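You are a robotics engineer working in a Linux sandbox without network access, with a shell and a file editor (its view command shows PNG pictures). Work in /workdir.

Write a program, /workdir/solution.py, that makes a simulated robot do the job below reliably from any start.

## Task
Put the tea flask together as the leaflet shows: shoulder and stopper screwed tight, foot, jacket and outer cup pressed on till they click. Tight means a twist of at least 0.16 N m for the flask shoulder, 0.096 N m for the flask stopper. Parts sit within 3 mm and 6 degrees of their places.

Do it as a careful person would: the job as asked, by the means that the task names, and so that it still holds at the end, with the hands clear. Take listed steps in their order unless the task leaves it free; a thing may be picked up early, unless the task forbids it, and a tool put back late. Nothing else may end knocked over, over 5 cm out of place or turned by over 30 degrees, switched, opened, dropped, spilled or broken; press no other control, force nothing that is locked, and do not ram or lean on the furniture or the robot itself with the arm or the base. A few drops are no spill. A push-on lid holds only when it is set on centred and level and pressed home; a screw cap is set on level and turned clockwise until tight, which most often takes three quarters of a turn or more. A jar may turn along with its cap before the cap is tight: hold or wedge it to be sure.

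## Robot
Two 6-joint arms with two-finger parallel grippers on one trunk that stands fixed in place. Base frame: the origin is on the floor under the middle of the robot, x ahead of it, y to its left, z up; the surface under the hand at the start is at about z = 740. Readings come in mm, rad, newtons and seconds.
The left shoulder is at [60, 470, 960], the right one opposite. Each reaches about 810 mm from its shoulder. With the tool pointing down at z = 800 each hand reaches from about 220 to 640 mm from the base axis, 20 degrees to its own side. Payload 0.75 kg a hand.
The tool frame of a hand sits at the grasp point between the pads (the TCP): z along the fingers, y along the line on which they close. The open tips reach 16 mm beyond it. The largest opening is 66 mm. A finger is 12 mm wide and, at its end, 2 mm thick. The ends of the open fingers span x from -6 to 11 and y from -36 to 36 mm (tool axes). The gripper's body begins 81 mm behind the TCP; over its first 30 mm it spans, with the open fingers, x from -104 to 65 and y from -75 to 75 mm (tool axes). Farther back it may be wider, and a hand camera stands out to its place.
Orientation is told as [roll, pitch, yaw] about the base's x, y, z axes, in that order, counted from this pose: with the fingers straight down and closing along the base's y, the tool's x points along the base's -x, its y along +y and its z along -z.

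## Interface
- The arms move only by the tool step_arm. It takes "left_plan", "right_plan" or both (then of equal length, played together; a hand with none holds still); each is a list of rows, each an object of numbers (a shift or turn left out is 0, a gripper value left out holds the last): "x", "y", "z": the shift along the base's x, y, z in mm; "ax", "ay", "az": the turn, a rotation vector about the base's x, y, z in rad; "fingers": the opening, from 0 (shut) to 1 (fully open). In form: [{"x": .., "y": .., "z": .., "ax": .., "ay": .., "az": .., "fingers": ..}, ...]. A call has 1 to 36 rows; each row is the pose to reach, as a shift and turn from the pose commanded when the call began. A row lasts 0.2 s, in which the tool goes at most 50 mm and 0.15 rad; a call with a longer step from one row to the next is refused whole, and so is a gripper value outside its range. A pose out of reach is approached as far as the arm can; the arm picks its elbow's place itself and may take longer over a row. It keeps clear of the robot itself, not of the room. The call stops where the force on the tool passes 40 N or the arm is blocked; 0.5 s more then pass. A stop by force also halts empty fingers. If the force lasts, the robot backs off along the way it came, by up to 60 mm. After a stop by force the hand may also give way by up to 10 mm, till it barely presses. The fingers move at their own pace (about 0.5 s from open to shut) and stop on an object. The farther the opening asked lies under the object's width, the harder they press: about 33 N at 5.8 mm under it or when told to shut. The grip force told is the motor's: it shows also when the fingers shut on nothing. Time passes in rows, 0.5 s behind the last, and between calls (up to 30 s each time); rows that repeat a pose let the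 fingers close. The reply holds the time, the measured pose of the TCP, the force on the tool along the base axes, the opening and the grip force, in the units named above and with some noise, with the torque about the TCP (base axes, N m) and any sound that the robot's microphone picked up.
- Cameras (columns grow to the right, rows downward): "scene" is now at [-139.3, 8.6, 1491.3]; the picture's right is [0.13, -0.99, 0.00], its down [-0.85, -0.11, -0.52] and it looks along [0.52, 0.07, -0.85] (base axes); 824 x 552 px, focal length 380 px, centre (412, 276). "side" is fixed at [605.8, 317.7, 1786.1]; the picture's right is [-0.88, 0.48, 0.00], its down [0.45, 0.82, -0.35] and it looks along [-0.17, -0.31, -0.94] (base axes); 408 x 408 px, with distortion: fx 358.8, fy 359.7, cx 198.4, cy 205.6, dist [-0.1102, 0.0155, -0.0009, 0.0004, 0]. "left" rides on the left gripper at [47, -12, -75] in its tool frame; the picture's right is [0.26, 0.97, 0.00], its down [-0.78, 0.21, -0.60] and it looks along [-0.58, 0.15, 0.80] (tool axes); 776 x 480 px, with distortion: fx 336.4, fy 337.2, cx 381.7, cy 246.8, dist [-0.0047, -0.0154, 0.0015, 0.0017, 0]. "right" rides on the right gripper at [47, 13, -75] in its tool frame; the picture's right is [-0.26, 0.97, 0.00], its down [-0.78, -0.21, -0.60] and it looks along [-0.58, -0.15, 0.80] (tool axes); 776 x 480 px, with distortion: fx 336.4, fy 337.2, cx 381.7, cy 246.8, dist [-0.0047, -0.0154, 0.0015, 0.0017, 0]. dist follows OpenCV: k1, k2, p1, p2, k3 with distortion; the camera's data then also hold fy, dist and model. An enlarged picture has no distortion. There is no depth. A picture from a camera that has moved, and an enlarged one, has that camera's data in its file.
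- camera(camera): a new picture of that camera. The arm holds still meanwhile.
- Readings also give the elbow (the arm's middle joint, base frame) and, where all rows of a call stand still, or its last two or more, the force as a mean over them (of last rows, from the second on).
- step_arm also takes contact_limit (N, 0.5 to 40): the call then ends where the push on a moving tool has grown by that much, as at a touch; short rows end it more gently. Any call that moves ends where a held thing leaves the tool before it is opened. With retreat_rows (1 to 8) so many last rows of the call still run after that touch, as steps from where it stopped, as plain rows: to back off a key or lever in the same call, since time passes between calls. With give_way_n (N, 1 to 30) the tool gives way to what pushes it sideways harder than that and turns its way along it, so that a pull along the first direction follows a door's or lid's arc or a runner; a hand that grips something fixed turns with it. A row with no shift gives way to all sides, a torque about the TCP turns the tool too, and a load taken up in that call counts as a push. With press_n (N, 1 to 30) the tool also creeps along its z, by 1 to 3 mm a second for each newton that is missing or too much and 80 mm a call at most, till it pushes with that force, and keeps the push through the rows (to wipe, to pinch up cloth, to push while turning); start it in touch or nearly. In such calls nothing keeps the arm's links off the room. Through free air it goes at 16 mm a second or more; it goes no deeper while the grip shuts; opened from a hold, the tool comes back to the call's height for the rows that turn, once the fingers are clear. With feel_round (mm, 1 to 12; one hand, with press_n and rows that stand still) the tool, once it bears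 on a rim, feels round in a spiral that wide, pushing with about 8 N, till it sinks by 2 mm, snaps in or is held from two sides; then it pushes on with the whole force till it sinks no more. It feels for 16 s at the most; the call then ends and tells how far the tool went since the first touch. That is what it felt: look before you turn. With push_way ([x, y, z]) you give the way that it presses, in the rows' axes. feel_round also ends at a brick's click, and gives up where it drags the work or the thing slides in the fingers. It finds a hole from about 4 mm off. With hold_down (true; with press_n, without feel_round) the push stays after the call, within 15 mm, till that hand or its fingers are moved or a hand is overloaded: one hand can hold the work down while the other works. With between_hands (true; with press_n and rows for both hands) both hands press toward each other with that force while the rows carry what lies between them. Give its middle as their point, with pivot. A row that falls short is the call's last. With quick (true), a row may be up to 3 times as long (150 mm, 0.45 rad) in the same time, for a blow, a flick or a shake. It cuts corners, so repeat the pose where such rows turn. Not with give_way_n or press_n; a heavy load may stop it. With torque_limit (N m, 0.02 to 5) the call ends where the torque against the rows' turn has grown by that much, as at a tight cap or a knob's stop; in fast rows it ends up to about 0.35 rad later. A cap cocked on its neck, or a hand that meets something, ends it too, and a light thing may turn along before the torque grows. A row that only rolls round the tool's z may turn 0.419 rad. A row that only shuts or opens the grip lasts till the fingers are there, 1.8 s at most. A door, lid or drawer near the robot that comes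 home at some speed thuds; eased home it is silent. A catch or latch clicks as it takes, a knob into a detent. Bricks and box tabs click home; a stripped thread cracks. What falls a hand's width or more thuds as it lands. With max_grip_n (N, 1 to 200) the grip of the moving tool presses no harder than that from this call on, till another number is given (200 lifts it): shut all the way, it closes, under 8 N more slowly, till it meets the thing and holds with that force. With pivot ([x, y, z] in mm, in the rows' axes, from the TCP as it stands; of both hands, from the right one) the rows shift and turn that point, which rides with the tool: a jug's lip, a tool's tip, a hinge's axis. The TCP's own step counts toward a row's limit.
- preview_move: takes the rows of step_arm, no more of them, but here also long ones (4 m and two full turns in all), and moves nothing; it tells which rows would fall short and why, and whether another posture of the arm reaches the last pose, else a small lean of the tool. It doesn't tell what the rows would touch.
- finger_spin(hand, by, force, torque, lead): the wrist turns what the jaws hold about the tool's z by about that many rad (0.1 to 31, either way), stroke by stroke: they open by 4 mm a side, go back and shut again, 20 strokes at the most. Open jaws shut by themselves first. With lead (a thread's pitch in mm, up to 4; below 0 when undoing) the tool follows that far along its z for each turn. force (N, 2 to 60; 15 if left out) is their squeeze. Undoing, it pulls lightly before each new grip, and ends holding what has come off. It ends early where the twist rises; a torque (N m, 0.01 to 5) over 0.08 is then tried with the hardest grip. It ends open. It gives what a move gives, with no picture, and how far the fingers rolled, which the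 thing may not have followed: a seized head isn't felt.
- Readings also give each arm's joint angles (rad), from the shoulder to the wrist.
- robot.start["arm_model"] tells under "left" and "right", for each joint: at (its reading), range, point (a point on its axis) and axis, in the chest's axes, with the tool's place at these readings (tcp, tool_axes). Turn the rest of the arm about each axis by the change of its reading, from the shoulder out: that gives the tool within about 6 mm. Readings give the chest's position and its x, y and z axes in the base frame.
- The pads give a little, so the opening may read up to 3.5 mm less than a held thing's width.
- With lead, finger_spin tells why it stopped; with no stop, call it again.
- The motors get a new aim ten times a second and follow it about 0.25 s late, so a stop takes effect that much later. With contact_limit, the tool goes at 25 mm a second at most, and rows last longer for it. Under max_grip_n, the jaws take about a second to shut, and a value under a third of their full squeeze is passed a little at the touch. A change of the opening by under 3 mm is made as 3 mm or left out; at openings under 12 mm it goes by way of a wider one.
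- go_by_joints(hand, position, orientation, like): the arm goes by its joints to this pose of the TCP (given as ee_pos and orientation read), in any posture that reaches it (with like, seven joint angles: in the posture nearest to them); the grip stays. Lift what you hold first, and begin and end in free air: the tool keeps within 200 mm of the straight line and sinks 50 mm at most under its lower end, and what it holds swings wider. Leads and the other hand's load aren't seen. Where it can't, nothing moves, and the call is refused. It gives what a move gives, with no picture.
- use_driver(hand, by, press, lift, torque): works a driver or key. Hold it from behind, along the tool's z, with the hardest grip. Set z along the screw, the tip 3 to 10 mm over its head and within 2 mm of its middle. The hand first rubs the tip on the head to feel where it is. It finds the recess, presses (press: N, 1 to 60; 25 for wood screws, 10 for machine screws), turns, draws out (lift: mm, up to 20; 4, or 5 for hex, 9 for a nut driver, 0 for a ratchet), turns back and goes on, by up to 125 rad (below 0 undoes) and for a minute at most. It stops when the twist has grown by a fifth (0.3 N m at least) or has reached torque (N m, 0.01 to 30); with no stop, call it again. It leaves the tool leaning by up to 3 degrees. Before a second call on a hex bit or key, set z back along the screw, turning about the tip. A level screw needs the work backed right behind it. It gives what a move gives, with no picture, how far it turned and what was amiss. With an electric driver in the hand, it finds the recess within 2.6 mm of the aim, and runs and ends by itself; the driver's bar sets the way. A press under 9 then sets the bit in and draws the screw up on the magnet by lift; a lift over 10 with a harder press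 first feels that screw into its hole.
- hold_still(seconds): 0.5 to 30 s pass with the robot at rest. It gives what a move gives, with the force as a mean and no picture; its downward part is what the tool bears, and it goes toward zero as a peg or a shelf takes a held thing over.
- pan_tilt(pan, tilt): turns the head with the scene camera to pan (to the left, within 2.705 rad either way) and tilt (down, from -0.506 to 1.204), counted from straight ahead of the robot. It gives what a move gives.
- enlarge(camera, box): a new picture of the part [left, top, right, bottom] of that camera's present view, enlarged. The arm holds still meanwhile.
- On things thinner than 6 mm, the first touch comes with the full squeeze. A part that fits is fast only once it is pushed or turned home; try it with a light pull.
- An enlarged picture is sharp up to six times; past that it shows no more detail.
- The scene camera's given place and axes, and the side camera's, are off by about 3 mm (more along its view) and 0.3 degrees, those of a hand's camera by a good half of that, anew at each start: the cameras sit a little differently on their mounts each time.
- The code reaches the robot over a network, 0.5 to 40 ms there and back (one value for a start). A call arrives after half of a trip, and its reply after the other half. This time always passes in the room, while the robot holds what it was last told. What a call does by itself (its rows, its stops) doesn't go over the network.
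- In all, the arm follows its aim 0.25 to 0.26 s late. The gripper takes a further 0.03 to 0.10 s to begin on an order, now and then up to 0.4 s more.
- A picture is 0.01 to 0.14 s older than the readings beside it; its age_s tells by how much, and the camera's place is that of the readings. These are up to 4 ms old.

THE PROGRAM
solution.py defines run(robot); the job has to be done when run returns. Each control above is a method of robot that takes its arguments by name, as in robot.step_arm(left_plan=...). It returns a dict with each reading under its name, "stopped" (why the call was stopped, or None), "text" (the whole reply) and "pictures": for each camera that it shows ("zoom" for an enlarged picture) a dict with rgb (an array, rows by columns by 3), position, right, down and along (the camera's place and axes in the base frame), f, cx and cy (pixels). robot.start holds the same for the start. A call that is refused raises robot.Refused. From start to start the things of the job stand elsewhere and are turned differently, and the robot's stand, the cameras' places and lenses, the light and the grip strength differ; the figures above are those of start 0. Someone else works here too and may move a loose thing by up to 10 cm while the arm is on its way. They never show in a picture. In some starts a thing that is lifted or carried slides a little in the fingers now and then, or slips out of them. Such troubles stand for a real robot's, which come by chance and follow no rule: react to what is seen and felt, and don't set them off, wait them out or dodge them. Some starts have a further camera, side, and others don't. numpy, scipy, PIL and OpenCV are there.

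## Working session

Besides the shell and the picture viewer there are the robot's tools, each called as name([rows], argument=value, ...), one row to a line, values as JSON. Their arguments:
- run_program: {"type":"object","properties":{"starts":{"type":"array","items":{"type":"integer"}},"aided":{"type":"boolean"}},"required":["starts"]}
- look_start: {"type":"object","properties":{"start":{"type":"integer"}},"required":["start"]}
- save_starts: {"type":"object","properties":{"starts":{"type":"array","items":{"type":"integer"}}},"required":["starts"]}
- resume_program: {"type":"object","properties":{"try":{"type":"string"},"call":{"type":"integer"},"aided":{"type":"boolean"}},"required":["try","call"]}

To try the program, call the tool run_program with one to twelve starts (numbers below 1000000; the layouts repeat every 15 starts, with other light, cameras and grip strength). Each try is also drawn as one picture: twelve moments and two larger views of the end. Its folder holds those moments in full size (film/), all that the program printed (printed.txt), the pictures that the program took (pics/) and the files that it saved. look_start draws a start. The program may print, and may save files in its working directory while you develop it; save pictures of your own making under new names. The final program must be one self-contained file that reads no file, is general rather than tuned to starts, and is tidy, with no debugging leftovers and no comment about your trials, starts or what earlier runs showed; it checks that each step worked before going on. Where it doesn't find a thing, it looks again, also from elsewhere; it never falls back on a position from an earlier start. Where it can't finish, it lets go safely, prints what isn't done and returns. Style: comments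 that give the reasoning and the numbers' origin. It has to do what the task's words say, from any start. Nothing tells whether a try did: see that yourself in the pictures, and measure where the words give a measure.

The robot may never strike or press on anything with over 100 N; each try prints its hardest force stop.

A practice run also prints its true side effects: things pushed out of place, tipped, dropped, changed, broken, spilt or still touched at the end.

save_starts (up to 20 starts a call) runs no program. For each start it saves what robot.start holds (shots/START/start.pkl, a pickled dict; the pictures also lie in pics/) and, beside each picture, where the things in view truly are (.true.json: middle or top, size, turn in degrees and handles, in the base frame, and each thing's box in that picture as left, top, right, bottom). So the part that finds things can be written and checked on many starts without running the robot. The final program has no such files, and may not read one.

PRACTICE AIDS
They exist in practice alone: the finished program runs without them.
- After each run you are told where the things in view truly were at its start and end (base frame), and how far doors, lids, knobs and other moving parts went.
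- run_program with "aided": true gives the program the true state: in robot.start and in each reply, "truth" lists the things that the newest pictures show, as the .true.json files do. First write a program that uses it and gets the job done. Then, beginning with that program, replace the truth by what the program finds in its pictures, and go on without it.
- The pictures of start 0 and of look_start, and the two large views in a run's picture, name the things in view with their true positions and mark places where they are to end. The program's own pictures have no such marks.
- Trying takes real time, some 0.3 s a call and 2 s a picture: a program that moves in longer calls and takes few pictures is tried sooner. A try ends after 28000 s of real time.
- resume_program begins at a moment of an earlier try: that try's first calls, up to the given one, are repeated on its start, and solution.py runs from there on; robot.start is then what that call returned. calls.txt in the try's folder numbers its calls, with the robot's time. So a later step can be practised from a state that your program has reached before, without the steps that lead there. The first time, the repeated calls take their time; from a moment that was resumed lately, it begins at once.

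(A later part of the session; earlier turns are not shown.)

```bash
cd /workdir && ls -la . dev dev/src && cat dev/src/10_geom.py dev/src/20_shapes.py
```

```text
.:
total 36
drwxr-xr-x  7 agent agent 4096 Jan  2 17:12 .
drwxr-xr-x 22 root  root  4096 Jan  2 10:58 ..
drwxr-xr-x  4 agent agent 4096 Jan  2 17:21 dev
drwxr-xr-x  2 agent agent 4096 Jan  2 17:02 pics
drwxr-xr-x  7 agent agent 4096 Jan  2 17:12 runs
drwxr-xr-x 17 agent agent 4096 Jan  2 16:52 shots
-rw-r--r--  1 agent agent 3228 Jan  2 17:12 solution.py
drwxr-xr-x  3 agent agent 4096 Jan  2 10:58 start0

dev:
total 76
drwxr-xr-x 4 agent agent 4096 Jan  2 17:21 .
drwxr-xr-x 7 agent agent 4096 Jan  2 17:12 ..
-rw-r--r-- 1 agent agent 5288 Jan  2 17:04 N0.pkl
drwxr-xr-x 2 agent agent 4096 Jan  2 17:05 __pycache__
-rw-r--r-- 1 agent agent 7117 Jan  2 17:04 fit0.py
-rw-r--r-- 1 agent agent 1888 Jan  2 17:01 kin.py
-rw-r--r-- 1 agent agent  534 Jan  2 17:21 load.py
-rw-r--r-- 1 agent agent  670 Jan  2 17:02 mont.py
-rw-r--r-- 1 agent agent 1256 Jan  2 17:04 prof0.py
drwxr-xr-x 2 agent agent 4096 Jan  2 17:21 src
-rw-r--r-- 1 agent agent 1534 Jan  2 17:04 t1.py
-rw-r--r-- 1 agent agent 1998 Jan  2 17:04 t2.py
-rw-r--r-- 1 agent agent  911 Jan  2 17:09 t3.py
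-rw-r--r-- 1 agent agent  611 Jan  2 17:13 t4.py
-rw-r--r-- 1 agent agent  829 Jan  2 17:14 t5.py
-rw-r--r-- 1 agent agent 1775 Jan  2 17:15 t6.py
-rw-r--r-- 1 agent agent 1687 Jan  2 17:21 t7.py

dev/src:
total 32
drwxr-xr-x 2 agent agent 4096 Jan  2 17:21 .
drwxr-xr-x 4 agent agent 4096 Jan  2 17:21 ..
-rw-r--r-- 1 agent agent 1696 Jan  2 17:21 10_geom.py
-rw-r--r-- 1 agent agent 6874 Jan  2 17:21 20_shapes.py
-rw-r--r-- 1 agent agent 9183 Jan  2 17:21 30_vision.py
"""Put the tea flask together."""
import itertools

import cv2
import numpy as np
from scipy.spatial.transform import Rotation

# ---------------------------------------------------------------- geometry
# Lengths are in mm, angles in rad, poses are 4 x 4 matrices in the base frame.

TABLE = 740.0
X, Y, Z = np.eye(3)
DEG = np.pi / 180
norm, inv = np.linalg.norm, np.linalg.inv


class Trouble(Exception):
    """A step did not go as it should; it may be tried again."""


def unit(v):
    return np.asarray(v, float) / norm(v)


def turn(vector):
    return Rotation.from_rotvec(vector).as_matrix()


def turn_vector(R):
    return Rotation.from_matrix(R).as_rotvec()


def turn_onto(a, b):
    """The smallest turn that takes the unit vector a to b."""
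    axis = np.cross(a, b)
    if norm(axis) < 1e-9:
        return np.eye(3) if a @ b > 0 else turn(np.pi * unit(np.cross(a, [.6, .8, .1])))
    return turn(unit(axis) * np.arctan2(norm(axis), a @ b))


def angle_between(a, b):
    return np.arctan2(norm(np.cross(a, b)), a @ b)


def pose(place=(0, 0, 0), R=np.eye(3)):
    T = np.eye(4)
    T[:3, :3], T[:3, 3] = R, place
    return T


def shifted(T, by):
    return pose(T[:3, 3] + by, T[:3, :3])


def turned(T, R, about):
    return pose(about + R @ (T[:3, 3] - about), R @ T[:3, :3])


def carried(T, points):
    return np.asarray(points, float) @ T[:3, :3].T + T[:3, 3]


def tool_axes(heading, lean=0.0):
    """Fingers down, then leant forward along the heading; the camera is at the rear."""
    return turn(heading * Z) @ turn((np.pi - lean) * Y)


def bearing(v):
    return np.arctan2(v[1], v[0])


def level(angle):
    return np.array([np.cos(angle), np.sin(angle), 0.0])

# ------------------------------------------------------------------ shapes


class Lathe:
    """A solid of revolution: its section as (radius, height) corners, counter-clockwise."""

    def __init__(self, section, at=(0, 0, 0)):
        self.section, self.at = np.array(section, float), np.array(at, float)
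        self.sides = np.roll(self.section, -1, 0) - self.section
        self.lengths = norm(self.sides, axis=1)
        self.normals = self.sides[:, ::-1] * [1, -1] / self.lengths[:, None]
        self.radius, self.height = self.section.max(0)

    def moved(self, by):
        return Lathe(self.section, self.at + by)

    def hides(self, points, eye):
        """Whether the line from each point to the eye meets one of the section's cones."""
        P, D = points - self.at, eye - points
        real = self.section[:, 0] + np.abs(self.sides[:, 0]) > 0
        (r, z), (dr, dz) = self.section[real].T, self.sides[real].T
        dz = np.where(np.abs(dz) < 1e-3, 1e-3, dz)
        r0, r1 = r + dr / dz * (P[:, 2:] - z), dr / dz * D[:, 2:]
        a = (D[:, :2] ** 2).sum(1)[:, None] - r1 ** 2
        b = (P[:, :2] * D[:, :2]).sum(1)[:, None] - r0 * r1
        square = b * b - a * ((P[:, :2] ** 2).sum(1)[:, None] - r0 ** 2)
        root, hit = np.sqrt(np.maximum(square, 0)), False
        for t in ((-b + root) / a, (-b - root) / a):
            along = (P[:, 2:] + t * D[:, 2:] - z) / dz
            hit = hit | ((square > 0) & (t > 0) & (t < 1) & (along >= 0) & (along <= 1)).any(1)
        return hit

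    def edges(self, eye, step):
        """Points on the edges that face the eye, with their tangents, outward normals, and
        whether they are outline (a jump in depth) rather than a mere crease."""
        eye, found = eye - self.at, []
        for i, (r, z) in enumerate(self.section):
            if r == 0:
                continue
            count = int(np.clip(2 * np.pi * r / step, 24, 200))
            angles = (np.arange(count) + .5) * 2 * np.pi / count
            out = np.c_[np.cos(angles), np.sin(angles), np.zeros(count)]
            P = r * out + z * Z
            sight = (eye - P) / norm(eye - P, axis=1, keepdims=True)
            faces = [self.normals[j, 0] * out + self.normals[j, 1] * Z for j in (i - 1, i)]
            facing = [(face * sight).sum(1) for face in faces]
            outline = facing[0] * facing[1] < 0
            # A crease is of use only where no other edge runs right beside it.
            wide = np.minimum(facing[0] * self.lengths[i - 1], facing[1] * self.lengths[i]) > step
            keep = outline | wide
            found.append((P[keep], np.cross(Z, out)[keep], (faces[0] + faces[1])[keep], outline[keep]))
            # The two lines along which the sight grazes the side that begins at this corner.
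            nr, nz = self.normals[i]
            if nr > 0.2 and self.lengths[i] > 2.5:
                cosine = (nr * r + nz * (z - eye[2])) / (nr * norm(eye[:2]))
                count = int(np.clip(self.lengths[i] / step, 2, 80))
                line = self.section[i] + (np.arange(count)[:, None] + .5) / count * self.sides[i]
                for sign in (1, -1) if abs(cosine) < 1 else ():
                    out = level(bearing(eye) + sign * np.arccos(cosine))
                    tangent = unit(self.sides[i, 0] * out + self.sides[i, 1] * Z)
                    found.append((line[:, :1] * out + line[:, 1:] * Z, np.tile(tangent, (count, 1)),
                                  np.tile(nr * out + nz * Z, (count, 1)), np.ones(count, bool)))
        P, tangents, normals, outline = map(np.concatenate, zip(*found))
        return P + self.at, tangents, normals, outline


class Wire:
    """Straight outline edges, each as its two ends."""

    def __init__(self, lines):
        self.lines = np.array(lines, float)

    def hides(self, points, eye):
        return np.zeros(len(points), bool)

    def edges(self, eye, step):
        shares = np.linspace(.12, .88, 16)[:, None]
        P = np.concatenate([a + shares * (b - a) for a, b in self.lines])
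        tangents = np.repeat([unit(b - a) for a, b in self.lines], len(shares), 0)
        return P, tangents, 0 * P, np.ones(len(P), bool)


class Slab:
    """A box whose x and y ranges taper from one z to another: a piece of a hand."""

    def __init__(self, z0, x0, y0, z1, x1=None, y1=None):
        self.z = np.array([z0, z1], float)
        self.ranges = np.array([[x0, y0], [x1 or x0, y1 or y0]], float)

    def hides(self, points, eye, margin=1.5):
        """Clips the lines of sight against the six faces, widened by the margin."""
        planes = [(-Z, -self.z.min()), (Z, self.z.max())]
        for axis, end in itertools.product((0, 1), (0, 1)):
            slope = np.diff(self.ranges[:, axis, end])[0] / np.diff(self.z)[0]
            sign = 2 * end - 1
            planes.append((sign * (np.eye(3)[axis] - slope * Z),
                           sign * (self.ranges[0, axis, end] - slope * self.z[0])))
        normals, offsets = map(np.array, zip(*planes))
        rate = (eye - points) @ normals.T
        t = (offsets + margin - points @ normals.T) / np.where(rate == 0, 1e-9, rate)
        return np.where(rate < 0, t, 0).max(1).clip(0) < np.where(rate >= 0, t, 1).min(1).clip(None, 1)

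    def skin(self, spacing=18):
        """Points all over the surface."""
        extents = np.r_[np.diff(self.ranges)[..., 0].max(0), np.ptp(self.z)]
        shares = np.array(list(itertools.product(*(np.linspace(0, 1, int(e / spacing) + 2) for e in extents))))
        shares = shares[((shares == 0) | (shares == 1)).any(1)]
        ranges = self.ranges[0] + shares[:, 2, None, None] * (self.ranges[1] - self.ranges[0])
        return np.c_[ranges[..., 0] + shares[:, :2] * np.diff(ranges)[..., 0],
                     self.z[0] + shares[:, 2] * (self.z[1] - self.z[0])]


def hand_slabs(opening):
    """The hand in its tool frame, measured from pictures of it: fingers, rail, wrist, the
    camera on its stalk and the bracket opposite."""
    fingers = [Slab(16, (1, 11), sorted(s * (opening / 2 + np.array([0, 2.5]))),
                    -58, (-27, 29), sorted(s * (opening / 2 + np.array([0, 27])))) for s in (1, -1)]
    return fingers + [Slab(-58, (-24, 24), (-opening / 2 - 27, opening / 2 + 27), -76),
                      Slab(-76, (-30, 30), (-75, 75), -106), Slab(-106, (-38, 32), (-32, 32), -235),
                      Slab(-66, (30, 65), (-25, 25), -93), Slab(-86, (-104, -30), (-33, 33), -134)]


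def finger_edges(opening):
    """The fingers' outline as the hand's own camera sees it: the tip and the edges leading to it."""
    return Wire([np.array(line) * [1, side, 1] + side * opening / 2 * Y
                 for line in FINGER_LINES for side in (1, -1)])


FINGER_LINES = [((11.0, 0.3, 14.0), (1.5, 0.3, 14.0)), ((1.5, 0.3, 14.0), (-5.5, 0.3, -20.0)), ((11.0, 0.3, 14.0), (19.0, 12.0, -20.0))]
```

```bash
cd /workdir && cat dev/src/30_vision.py && cat dev/kin.py dev/prof0.py dev/mont.py dev/load.py
```

```text
# ------------------------------------------------------------------ vision


class Unknown:
    """A pose to be fitted. It stays near its first value by the given spreads: of its middle
    (mm) and of its turn about it (rad), along the base axes. A spread of 0 holds it fixed."""

    def __init__(self, T, shift=0.0, twist=0.0, middle=(0, 0, 0)):
        self.T, self.first, self.middle = T, T, np.array(middle, float)
        self.spread = np.r_[np.broadcast_to(shift, 3), np.broadcast_to(twist, 3)] + 1e-5

    @property
    def centre(self):
        return carried(self.T, self.middle)

    def offset(self):
        return np.r_[self.centre - carried(self.first, self.middle),
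                     turn_vector(self.T[:3, :3] @ self.first[:3, :3].T)]

    def nudge(self, by):
        self.T = shifted(turned(self.T, turn(by[3:]), self.centre), by[:3])


class Body(Unknown):
    """Shapes that move as one."""

    def __init__(self, shapes, T, shift=0.0, twist=0.0, middle=(0, 0, 0)):
        super().__init__(T, shift, twist, middle)
        self.shapes = shapes

    def hides(self, points, eye):
        back = inv(self.T)
        points, eye = carried(back, points), carried(back, eye)
        hidden = np.zeros(len(points), bool)
        for shape in self.shapes:
            hidden[~hidden] = shape.hides(points[~hidden], eye)
        return hidden


def camera_pose(picture):
    axes = np.array([picture['right'], picture['down'], picture['along']], float).T
    return pose(picture['position'], Rotation.from_matrix(axes).as_matrix())


class View(Unknown):
    """A picture without distortion and the pose of its camera."""

    def __init__(self, picture, T=None, shift=0.0, twist=0.0):
        super().__init__(camera_pose(picture) if T is None else T, shift, twist)
        self.rgb, self.f = picture['rgb'], picture['f']
        self.size = np.array(self.rgb.shape[1::-1])
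        self.origin = np.array([picture['cx'], picture['cy']]) - 0.5
        # The root evens out the contrast of edges between dark and between light things.
        self.image = 20 * np.sqrt(cv2.GaussianBlur(self.rgb.astype('f4'), (0, 0), 0.8) + 8)
        self.edge_maps = None

    def project(self, points):
        """Pixels and depths."""
        C = carried(inv(self.T), points)
        return self.origin + self.f * C[..., :2] / np.maximum(C[..., 2:], 1), C[..., 2]

    def rays(self, pixels):
        pixels = np.atleast_2d(pixels)
        return np.c_[(pixels - self.origin) / self.f, np.ones(len(pixels))] @ self.T[:3, :3].T

    def pulls(self, points, directions):
        """How far each point's pixel goes along its direction as the point moves."""
        pixels, depths = self.project(points)
        inward = ((pixels - self.origin) * directions).sum(1)
        return np.c_[self.f * directions, -inward] / depths[:, None] @ self.T[:3, :3].T

    def edges_of(self, body, others=(), spacing=5):
        """The body's edges that should show: points, pixels, unit normals, outline or not."""
        eye = self.T[:3, 3]
        step = spacing * max(self.project(body.centre)[1], 40) / self.f
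        parts = [shape.edges(carried(inv(body.T), eye), step) for shape in body.shapes]
        P, tangents, normals, outline = map(np.concatenate, zip(*parts))
        P, R = carried(body.T, P), body.T[:3, :3]
        pixels, depths = self.project(P)
        keep = (depths > 15) & (pixels > 4).all(1) & (pixels < self.size - 5).all(1)
        lifted = P + 0.08 * normals @ R.T
        for blocker in [body] + [other for other in others if other is not body]:
            keep[keep] = ~blocker.hides(lifted[keep], eye)
        along = self.project(P[keep] + 0.1 * tangents[keep] @ R.T)[0] - pixels[keep]
        across = along[:, ::-1] * [1, -1] / (norm(along, axis=1, keepdims=True) + 1e-12)
        return P[keep], pixels[keep], across, outline[keep]

    def match(self, pixels, across, blur):
        """The distance from each pixel to the picture's edges across it, averaged over the
        four strongest by strength and nearness (within about blur pixels), and a weight."""
        steps = np.arange(-int(3 * blur) - 3, int(3 * blur) + 4.)
        strip = 0
        for aside in (-2, 0, 2):
            grid = ((pixels + aside * across[:, ::-1] * [1, -1])[:, None]
                    + steps[:, None] * across[:, None]).astype('f4')
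            strip = strip + cv2.remap(self.image, grid, None, cv2.INTER_LINEAR,
                                      borderMode=cv2.BORDER_REPLICATE) / 3
        slope = norm(strip[:, 2:] - strip[:, :-2], axis=2) / 2
        a, b, c = slope[:, :-2], slope[:, 1:-1], slope[:, 2:]
        peaks = np.where((b >= a) & (b > c), b, 0)
        best = np.argsort(-peaks, 1)[:, :4]
        where = np.take_along_axis(steps[2:-2] + (a - c) / 2 / np.minimum(a - 2 * b + c, -1e-6), best, 1)
        strength = np.take_along_axis(peaks, best, 1)
        # Grain gives slopes of 1 to 2, the faintest true edges about 5.
        weights = strength ** 3 / (strength ** 3 + 4.5 ** 3) * np.exp(-0.5 * (where / blur) ** 2)
        total = weights.sum(1)
        return (weights * where).sum(1) / (total + 1e-12), total / (total + 0.15)

    def best_shift(self, body, others, reach):
        """The shift in pixels, up to reach mm, that lays the body's outline best on the
        picture's edges, and how well (0 to 1). Works at half size, in 8 edge directions."""
        if self.edge_maps is None:
            small = cv2.resize(self.image, None, fx=.5, fy=.5, interpolation=cv2.INTER_AREA)
            gx, gy = cv2.Sobel(small, -1, 1, 0) / 8, cv2.Sobel(small, -1, 0, 1) / 8
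            slopes = [norm(gx * np.float32(np.cos(a)) + gy * np.float32(np.sin(a)), axis=2)
                      for a in np.arange(8) * np.pi / 8]
            clear = [np.maximum(slopes[k] - slopes[k - 4] - 1, 0) for k in range(8)]
            self.edge_maps = [cv2.GaussianBlur(cv2.dilate(c / (c + 5), np.ones((3, 3))), (0, 0), 1.2)
                              for c in clear]
        _, pixels, across, outline = self.edges_of(body, others, 8)
        if outline.sum() < 10:
            return np.zeros(2), 0.0
        span = int(reach * self.f / self.project(body.centre)[1] / 2) + 1
        maps = [np.pad(m, span, constant_values=0.2) for m in self.edge_maps]
        score = np.zeros((2 * span + 1, 2 * span + 1), 'f4')
        directions = np.round(bearing(across[outline].T) * 8 / np.pi).astype(int) % 8
        for (u, v), k in zip((pixels[outline] / 2).astype(int), directions):
            score += maps[k][v:v + 2 * span + 1, u:u + 2 * span + 1]
        score /= outline.sum()
        grid = np.arange(-span, span + 1)
        v, u = np.unravel_index(np.argmax(score - 0.04 * (grid ** 2 + grid[:, None] ** 2) / span ** 2), score.shape)
        return 2.0 * np.array([grid[u], grid[v]]), float(score[v, u])

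    def support(self, body, others=()):
        """The share of the body's visible outline that lies on edges, and its number of points."""
        _, pixels, across, outline = self.edges_of(body, others)
        if outline.sum() < 10:
            return 0.0, 0
        return float(self.match(pixels[outline], across[outline], 1.0)[1].mean() / 0.86), int(outline.sum())


def adjust(unknowns, sightings):
    """One Gauss-Newton step. A sighting is a view, a body, points of the body, directions in
    the picture, how far the points should go along them, and weights."""
    slots = {id(u): slice(6 * i, 6 * i + 6) for i, u in enumerate(unknowns)}
    firmness = np.concatenate([u.spread for u in unknowns]) ** -2.0
    H, g = np.diag(firmness), -firmness * np.concatenate([u.offset() for u in unknowns])
    for view, body, points, directions, misses, weights in sightings:
        pulls, J = view.pulls(points, directions), np.zeros((len(points), len(g)))
        for unknown, sign in ((body, 1), (view, -1)):
            J[:, slots[id(unknown)]] = sign * np.c_[pulls, np.cross(points - unknown.centre, pulls)]
        H += J.T @ (J * weights[:, None])
        g += J.T @ (weights * misses)
    step = np.linalg.solve(H, g)
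    for unknown in unknowns:
        unknown.nudge(step[slots[id(unknown)]])


def search(views, body, others, reach):
    """Brings the body, or the cameras, to where each picture shows it."""
    sightings = []
    for view in views:
        shift, score = view.best_shift(body, others, reach)
        if score > 0.25:
            sightings.append((view, body, np.tile(body.centre, (2, 1)), np.eye(2), shift, np.full(2, 0.1)))
    adjust(views + [body], sightings)


def fit(views, bodies, blockers=(), blurs=(6, 4, 3, 2, 1.4, 1, 1)):
    """Lays the bodies' edges on the pictures', matching them ever more narrowly."""
    for blur in blurs:
        sightings = []
        for view, body in itertools.product(views, bodies):
            points, pixels, across, outline = view.edges_of(body, [*bodies, *blockers])
            if len(points) >= 5:
                misses, weights = view.match(pixels, across, blur)
                sightings.append((view, body, points, across, misses,
                                  weights * np.where(outline, 1, 0.4) / (2 * blur) ** 2))
        adjust([*views, *bodies], sightings)

import numpy as np
from scipy.spatial.transform import Rotation
UP = np.array([0., 0., 1.])
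DOWN_POSE = np.diag([-1., 1., -1.])
def rot(v): return Rotation.from_rotvec(v).as_matrix()
def rotvec(R): return Rotation.from_matrix(R).as_rotvec()
def rot_z(a):
    c, s = np.cos(a), np.sin(a); return np.array([[c, -s, 0], [s, c, 0], [0, 0, 1.]])
def rot_y(a):
    c, s = np.cos(a), np.sin(a); return np.array([[c, 0, s], [0, 1., 0], [-s, 0, c]])
def unit(v): return np.asarray(v, float) / np.linalg.norm(v)
def tool_axes(heading, lean=0.):
    return rot_z(heading) @ rot_y(np.pi - lean)
def read_pose(r, hand):
    return np.array(r[hand + '_ee_pos']), Rotation.from_euler('xyz', r[hand + '_orientation']).as_matrix() @ DOWN_POSE
SH = {'left': np.array([60., 470, 960]), 'right': np.array([60., -470, 960])}
L1, L2, L3, OFF = 305.9, 300.0, 199.7, 0.1965
def fk(hand, q):
    s = -1 if hand == 'left' else 1
    A = rot_z(s*q[0]); E = SH[hand] + A @ rot_y(q[1]+OFF) @ (UP*L1)
    F = A @ rot_y(q[1]+q[2]); W = E + F @ (UP*L2)
    R = F @ rot_z(s*q[3]) @ rot_y(q[4]) @ rot_z(s*q[5])
    return W + R[:,2]*L3, R
def wrap(a): return (np.asarray(a) + np.pi) % (2*np.pi) - np.pi
def ik(hand, p, R, near=None):
    s = -1 if hand == 'left' else 1
    w = p - R[:,2]*L3 - SH[hand]; d = np.linalg.norm(w)
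    if d > L1+L2-1e-6: return None
    az = np.arctan2(w[1], w[0]); el = np.arctan2(np.hypot(w[0], w[1]), w[2])
    a = np.arccos((L1*L1+d*d-L2*L2)/(2*L1*d)); b = np.arccos((L2*L2+d*d-L1*L1)/(2*L2*d))
    q2 = el - a - OFF; q3 = el + b - q2
    M = (rot_z(az) @ rot_y(q2+q3)).T @ R
    out = []
    for g in (1, -1):
        q5 = g*np.arccos(np.clip(M[2,2], -1, 1))
        q4 = np.arctan2(g*M[1,2], g*M[0,2]); q6 = np.arctan2(g*M[2,1], -g*M[2,0])
        out.append(np.array([s*az, q2, q3, s*q4, q5, s*q6]))
    return min(out, key=lambda q: abs(q[3]) if near is None else np.abs(q-near).sum())
import numpy as np
PROF={k:np.array(v,float) for k,v in {
'flask boot':[(0,0),(33.7,0),(34.5,.8),(34.5,12.2),(33.7,13),(31,13),(30,12),(30,3),(0,3)],
'flask foot':[(0,0),(28.7,0),(29.5,.8),(29.5,16),(26.3,16),(26.3,28.5),(24.8,30),(22,30),(20.8,28.8),(20.8,16),(0,16)],
'liner cushion':[(0,0),(19,0),(19.8,.8),(19.8,23.2),(19,24),(8.5,24),(5.3,20.5),(5.3,3),(0,3)],
'neck gasket':[(17.2,0),(21.7,0),(22.5,.8),(22.5,9.2),(21.7,10),(17.2,10)],
'tea strainer':[(0,0),(11.5,0),(12.8,1.5),(12.8,46),(16.4,46),(16.4,53),(15.4,54),(11.8,54),(11.8,2),(0,2)],
'inner cup':[(22,0),(24.5,0),(24.5,45.5),(23,47),(0,47),(0,44),(22,44)],
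'outer cup':[(26,0),(28.5,0),(28.5,50.5),(27,52),(0,52),(0,49),(26,49)],
'flask shoulder':[(26.5,0),(29.7,0),(29.7,30),(20.5,30),(20.5,53),(19.5,54),(17.5,54),(16.5,53),(16.5,26),(26.5,26)],
'flask stopper':[(0,0),(14.5,0),(15.8,1.3),(15.8,10),(19.3,10),(19.3,25),(18.3,26),(0,26)],
'carry loop':[(30,0),(33.2,0),(34,.8),(34,15.2),(33.2,16),(31,16),(30,15)],
'flask jacket':[(27,0),(29.3,0),(29.3,118),(32.5,119),(32.5,121),(29.3,122),(29.3,146),(26,146),(26,158),(24.5,158),(24.5,144),(27,144)],
'steel liner':[(0,0),(4.5,0),(4.5,13),(17,13),(23.3,19),(23.3,143),(20,150),(16.5,150),(16.5,170),(14,170),(14,25),(0,25)],
}.items()}
import numpy as np, cv2
from PIL import Image
def bright(a,g=0.7):
    return np.clip((a/255.)**g*270,0,255).astype('uint8')
def mont(ims,cols,out,scale=1.0,labels=None):
    ims=[cv2.resize(np.ascontiguousarray(i),None,fx=scale,fy=scale,interpolation=cv2.INTER_AREA) if scale!=1 else i for i in ims]
    h=max(i.shape[0] for i in ims); w=max(i.shape[1] for i in ims)
    W=np.zeros((h*((len(ims)+cols-1)//cols),w*cols,3),'uint8')
    for k,i in enumerate(ims):
        y,x=(k//cols)*h,(k%cols)*w; W[y:y+i.shape[0],x:x+i.shape[1]]=i
        if labels: cv2.putText(W,str(labels[k]),(x+3,y+14),0,.45,(255,255,0),1)
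    Image.fromarray(W).save('/workdir/pics/'+out+'.png')
import glob,sys
def load(upto=99):
    g={}
    for f in sorted(glob.glob('/workdir/dev/src/*.py')):
        if int(f.split('/')[-1][:2])<=upto: exec(compile(open(f).read(),f,'exec'),g)
    g['np'].set_printoptions(precision=2,suppress=True,linewidth=200,sign=' ',floatmode='fixed')
    return g
def undist(pic):
    import numpy as np, cv2
    K=np.array([[pic['f'],0,pic['cx']],[0,pic['fy'],pic['cy']],[0,0,1]]); K2=K.copy(); K2[1,1]=pic['f']
    return dict(pic,rgb=cv2.undistort(pic['rgb'],K,np.array(pic['dist'],float),None,K2))
```

View /workdir/start0/pics/000_scene.png

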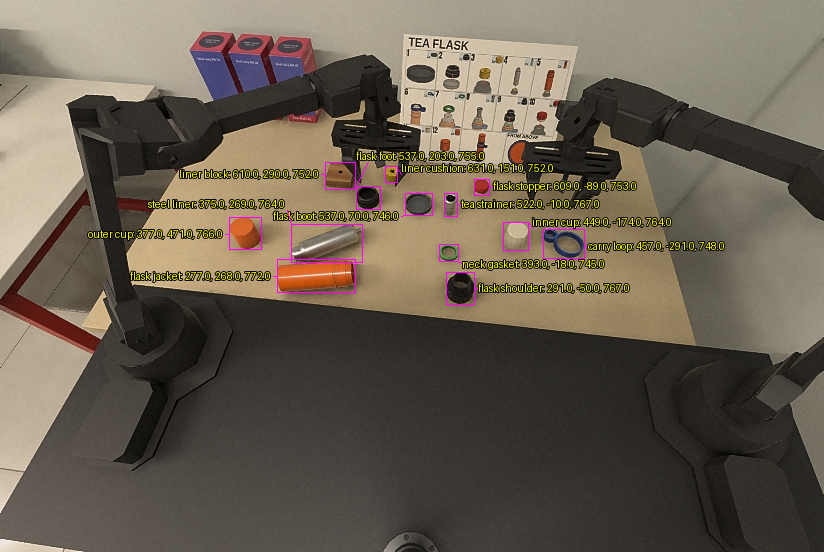

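```bash
cd /workdir && cat solution.py dev/t7.py && ls runs/* pics && cat runs/006_start0/calls.txt | head -20 && cat shots/0/pics/*scene.true.json | head -60
```

```text
import sys; sys.path.insert(0,'/workdir/dev')
from kin import *
import pickle, time
np.set_printoptions(precision=2,suppress=True,linewidth=200)
def run(robot):
    r=robot.start; log=[]; cmd={}; pics=[]; last={}
    def note(h,r,tag):
        last['r']=r
        log.append(dict(h=h,tag=tag,cmd=cmd[h],qc=ik(h,*cmd[h],near=np.delete(r[h+'_joint angles'],2)),q=np.delete(r[h+'_joint angles'],2),pose=read_pose(r,h),F=r[h+'_ft_force'],M=r[h+'_moment'],t=r['t'],stopped=r['stopped'],text=r['text']))
    def byj(h,p,R):
        q=ik(h,np.array(p,float),R)
        r=robot.go_by_joints(hand=h,position=list(map(float,p)),orientation=Rotation.from_matrix(R@DOWN_POSE).as_euler('xyz').tolist(),like=np.insert(q,2,0).tolist())
        cmd[h]=(np.array(p,float),R); note(h,r,'byj'); return r
    def row(h,p,R): return dict(zip(('x','y','z','ax','ay','az'),map(float,np.r_[np.array(p)-cmd[h][0],rotvec(R@cmd[h][1].T)])))
    def go(h,p,R,tag='',hold=2,fingers=None,**kw):
        d=np.array(p)-cmd[h][0]; w=rotvec(R@cmd[h][1].T)
        n=max(1,int(np.ceil(max(np.linalg.norm(d)/35,np.linalg.norm(w)/0.11))))
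        rows=[dict(zip(('x','y','z','ax','ay','az'),map(float,np.r_[d,w]*min(1,(i+1)/n)))) for i in range(n+hold)]
        if fingers is not None: rows[0]['fingers']=fingers
        cmd[h]=(np.array(p,float),R)
        r=robot.step_arm(**{h+'_plan':rows},**kw); note(h,r,tag); return r
    def pic(h,tag):
        pics.append(dict(tag=tag,cam=h,pic=robot.camera(camera=h)['pictures'][h],r={k:v for k,v in last['r'].items() if k!='pictures'}))
    for h,p,R in (('left',[330,560,900],tool_axes(0)),('right',[330,-400,900],tool_axes(0))):
        byj(h,p,R)
        for f in (1,.7,.4,.15,0,1):
            go(h,p,R,'f',4,f); pic(h,'fingers')
    # the left hand seen by the right camera
    byj('right',[330,-80,900],tool_axes(1.2,.9))
    for hd in (1.2-np.pi/2,1.2-np.pi,1.2-1.5*np.pi+.2,1.2-.1):
        byj('left',[400,110,900],tool_axes(hd)); pic('right','hand')
    byj('right',[320,-540,1020],tool_axes(0))
    # push on the table
    R=tool_axes(-.75); byj('left',[400,120,850],R); go('left',[400,120,790],R,'down',4,0)
    for z in (770,760,750,740,730,720,710,700,720,740,760,790): go('left',[400,120,z],R,'push')
    go('left',[400,120,760],R,'down')
    for n in (5,15,25):
        r=robot.step_arm(left_plan=[{}]*15,press_n=n); note('left',r,'press')
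        r=robot.hold_still(seconds=1); note('left',r,'after')
    r=robot.step_arm(left_plan=[{'z':20},{'z':40},{'z':40},{'z':40}]); note('left',r,'up40')
    byj('left',[400,120,800],R)
    go('left',[400,120,735],R,'limit',contact_limit=4)
    r=robot.step_arm(left_plan=[{'z':20},{'z':40},{'z':40},{'z':40}]); note('left',r,'up40')
    # through the wrist's singularity
    byj('left',[400,170,1000],R)
    for Rb in (tool_axes(-.72,1.57),tool_axes(-.5,0),tool_axes(-.4,1.57)@rot_z(2.9),tool_axes(-.72,0)):
        qa=log[-1]['qc']; qb=ik('left',np.array([400,170,1000.]),Rb)
        for k in range(3):
            rows=[row('left',*fk('left',qa+(qb-qa)*(k*14+i+1)/42)) for i in range(14)]
            cmd['left']=fk('left',qa+(qb-qa)*(k+1)/3)
            r=robot.step_arm(left_plan=rows); note('left',r,'sing')
    pickle.dump((log,pics),open('log.pkl','wb'))
from load import *; G=load(30); globals().update(G)
import pickle
from kin import read_pose
log,pics=pickle.load(open('../runs/006_start0/log.pkl','rb'))
D=[]
for s in range(15):
    d=pickle.load(open(f'../shots/{s}/start.pkl','rb'))
    for h in ('left','right'): D.append(((s,h),d['pictures'][h],d,h))
for p in pics:
    if p['tag']=='fingers' and p['r'][p['cam']+'_opening']>20 and p['r'][p['cam']+'_opening']<60: D.append(((0,p['cam']),p['pic'],p['r'],p['cam']))
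V=[]
for key,pic,r,h in D:
    P,R=read_pose(r,h); V.append((key,View(undist(pic),inv(pose(P,R))@camera_pose(pic),2.0,0.003),r[h+'_opening']))
L=np.array(G['FINGER_LINES'],float)
for it in range(8):
    G['FINGER_LINES']=L.tolist(); H=np.eye(18)*.01; g=np.zeros(18); offs=[]
    for key,v,w in V:
        b=Body([G['finger_edges'](w)],np.eye(4))
        if it==0: search([v],b,[],6)
        fit([v],[b],blurs=(4,2,1.5) if it<3 else (1.5,1)); offs.append(v.offset()[:3])
        P,u,n,o=v.edges_of(b)
        if len(P)!=96: continue
        e,wt=v.match(u,n,3 if it<3 else 1.5); pl=v.pulls(P,n); sh=np.linspace(.12,.88,16)
        J=np.zeros((96,3,2,3))
        for k in range(6):
            for end,s in ((0,1-sh),(1,sh)): J[k*16:k*16+16,k//2,end]=pl[k*16:k*16+16]*[1,1-2*(k%2),1]*s[:,None]
        J=J.reshape(96,18); H+=J.T@(J*wt[:,None]); g+=J.T@(wt*e)
    L+=np.linalg.solve(H+np.eye(18)*3,g).reshape(3,2,3)
    m=np.mean(offs[:30],0); L-=m*[1,0,1]
    for _,v,_ in V: v.T=shifted(v.T,-m*[1,0,1])
print(L.reshape(3,6)); offs=np.array(offs); print('mean',offs[:30].mean(0),'sd',offs[:30].std(0)); print(offs[[0,1,30,31,32,33]])
print(np.array([v.support(Body([G['finger_edges'](w)],np.eye(4)))[0] for _,v,w in V]))
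pics:
a.png
all_scene.png
leaf.png
parts.png

runs/002_start0:
calls.txt
film
film.png
pics
printed.txt
solution.py

runs/003_start0:
calls.txt
film
film.png
pics
printed.txt
solution.py
zooms.pkl

runs/004_start0:
calls.txt
film
film.png
log.pkl
pics
printed.txt
solution.py

runs/005_start0:
calls.txt
film
film.png
log.pkl
pics
printed.txt
solution.py

runs/006_start0:
calls.txt
film
film.png
log.pkl
pics
printed.txt
solution.py
1 2.0 s go_by_joints
2 3.5 s step_arm
3 3.6 s camera
4 5.3 s step_arm
5 5.4 s camera
6 7.1 s step_arm
7 7.2 s camera
8 8.9 s step_arm
9 8.9 s camera
10 10.5 s step_arm
11 10.5 s camera
12 12.5 s step_arm
13 12.5 s camera
14 14.1 s go_by_joints
15 15.6 s step_arm
16 15.7 s camera
17 17.2 s step_arm
18 17.2 s camera
19 19.0 s step_arm
20 19.0 s camera
{"time_s": 0.0, "things": [{"name": "flask boot", "centre": [537.0, 70.0, 746.0], "size": [69.0, 69.0, 13.0], "yaw": 22.0, "tilt": 0, "foot_top_z": [740.0, 753.0], "box": [405, 193, 432, 215]}, {"name": "liner cushion", "centre": [631.0, 151.0, 752.0], "size": [40.0, 38.0, 24.0], "yaw": -52.0, "tilt": 0, "foot_top_z": [740.0, 764.0], "box": [385, 166, 397, 182]}, {"name": "steel liner", "centre": [375.0, 269.0, 764.0], "size": [47.0, 47.0, 170.0], "yaw": -146.0, "tilt": 90, "foot_top_z": [740.0, 787.0], "box": [291, 224, 362, 262]}, {"name": "carry loop", "centre": [457.0, -291.0, 748.0], "size": [98.0, 68.0, 16.0], "yaw": 63.0, "tilt": 0, "foot_top_z": [740.0, 756.0], "box": [543, 229, 584, 258]}, {"name": "neck gasket", "centre": [393.0, -18.0, 745.0], "size": [45.0, 45.0, 10.0], "yaw": 147.0, "tilt": 0, "foot_top_z": [740.0, 750.0], "box": [439, 244, 458, 261]}, {"name": "tea strainer", "centre": [522.0, -10.0, 767.0], "size": [33.0, 33.0, 54.0], "yaw": -5.0, "tilt": 0, "foot_top_z": [740.0, 794.0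], "box": [444, 193, 457, 216]}, {"name": "inner cup", "centre": [449.0, -174.0, 764.0], "size": [49.0, 49.0, 47.0], "yaw": 50.0, "tilt": 0, "foot_top_z": [740.0, 787.0], "box": [503, 222, 528, 250]}, {"name": "flask foot", "centre": [537.0, 203.0, 755.0], "size": [59.0, 59.0, 30.0], "yaw": -169.0, "tilt": 0, "foot_top_z": [740.0, 770.0], "box": [356, 186, 380, 209]}, {"name": "flask jacket", "centre": [277.0, 268.0, 772.0], "size": [65.0, 65.0, 158.0], "yaw": 101.0, "tilt": 89, "foot_top_z": [737.0, 806.0], "box": [277, 259, 355, 292]}, {"name": "flask shoulder", "centre": [291.0, -50.0, 767.0], "size": [60.0, 60.0, 54.0], "yaw": 9.0, "tilt": 0, "foot_top_z": [740.0, 794.0], "box": [446, 272, 474, 304]}, {"name": "flask stopper", "centre": [609.0, -89.0, 753.0], "size": [39.0, 39.0, 26.0], "yaw": -34.0, "tilt": 0, "foot_top_z": [740.0, 766.0], "box": [474, 179, 489, 195]}, {"name": "outer cup", "centre": [377.0, 471.0, 766.0], "size": [57.0, 57.0, 52.0], "yaw": -74.0, "tilt": 0, "foot_top_z": [740.0, 792.0], "box": [229, 217, 261, 249]}, {"name": "liner block", "centre": [610.0, 290.0, 752.0], "size": [70.0, 70.0, 24.0], "yaw": -90.0, "tilt": 0, "foot_top_z": [740.0, 764.0], "box": [325, 162, 355, 189]}]}
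```

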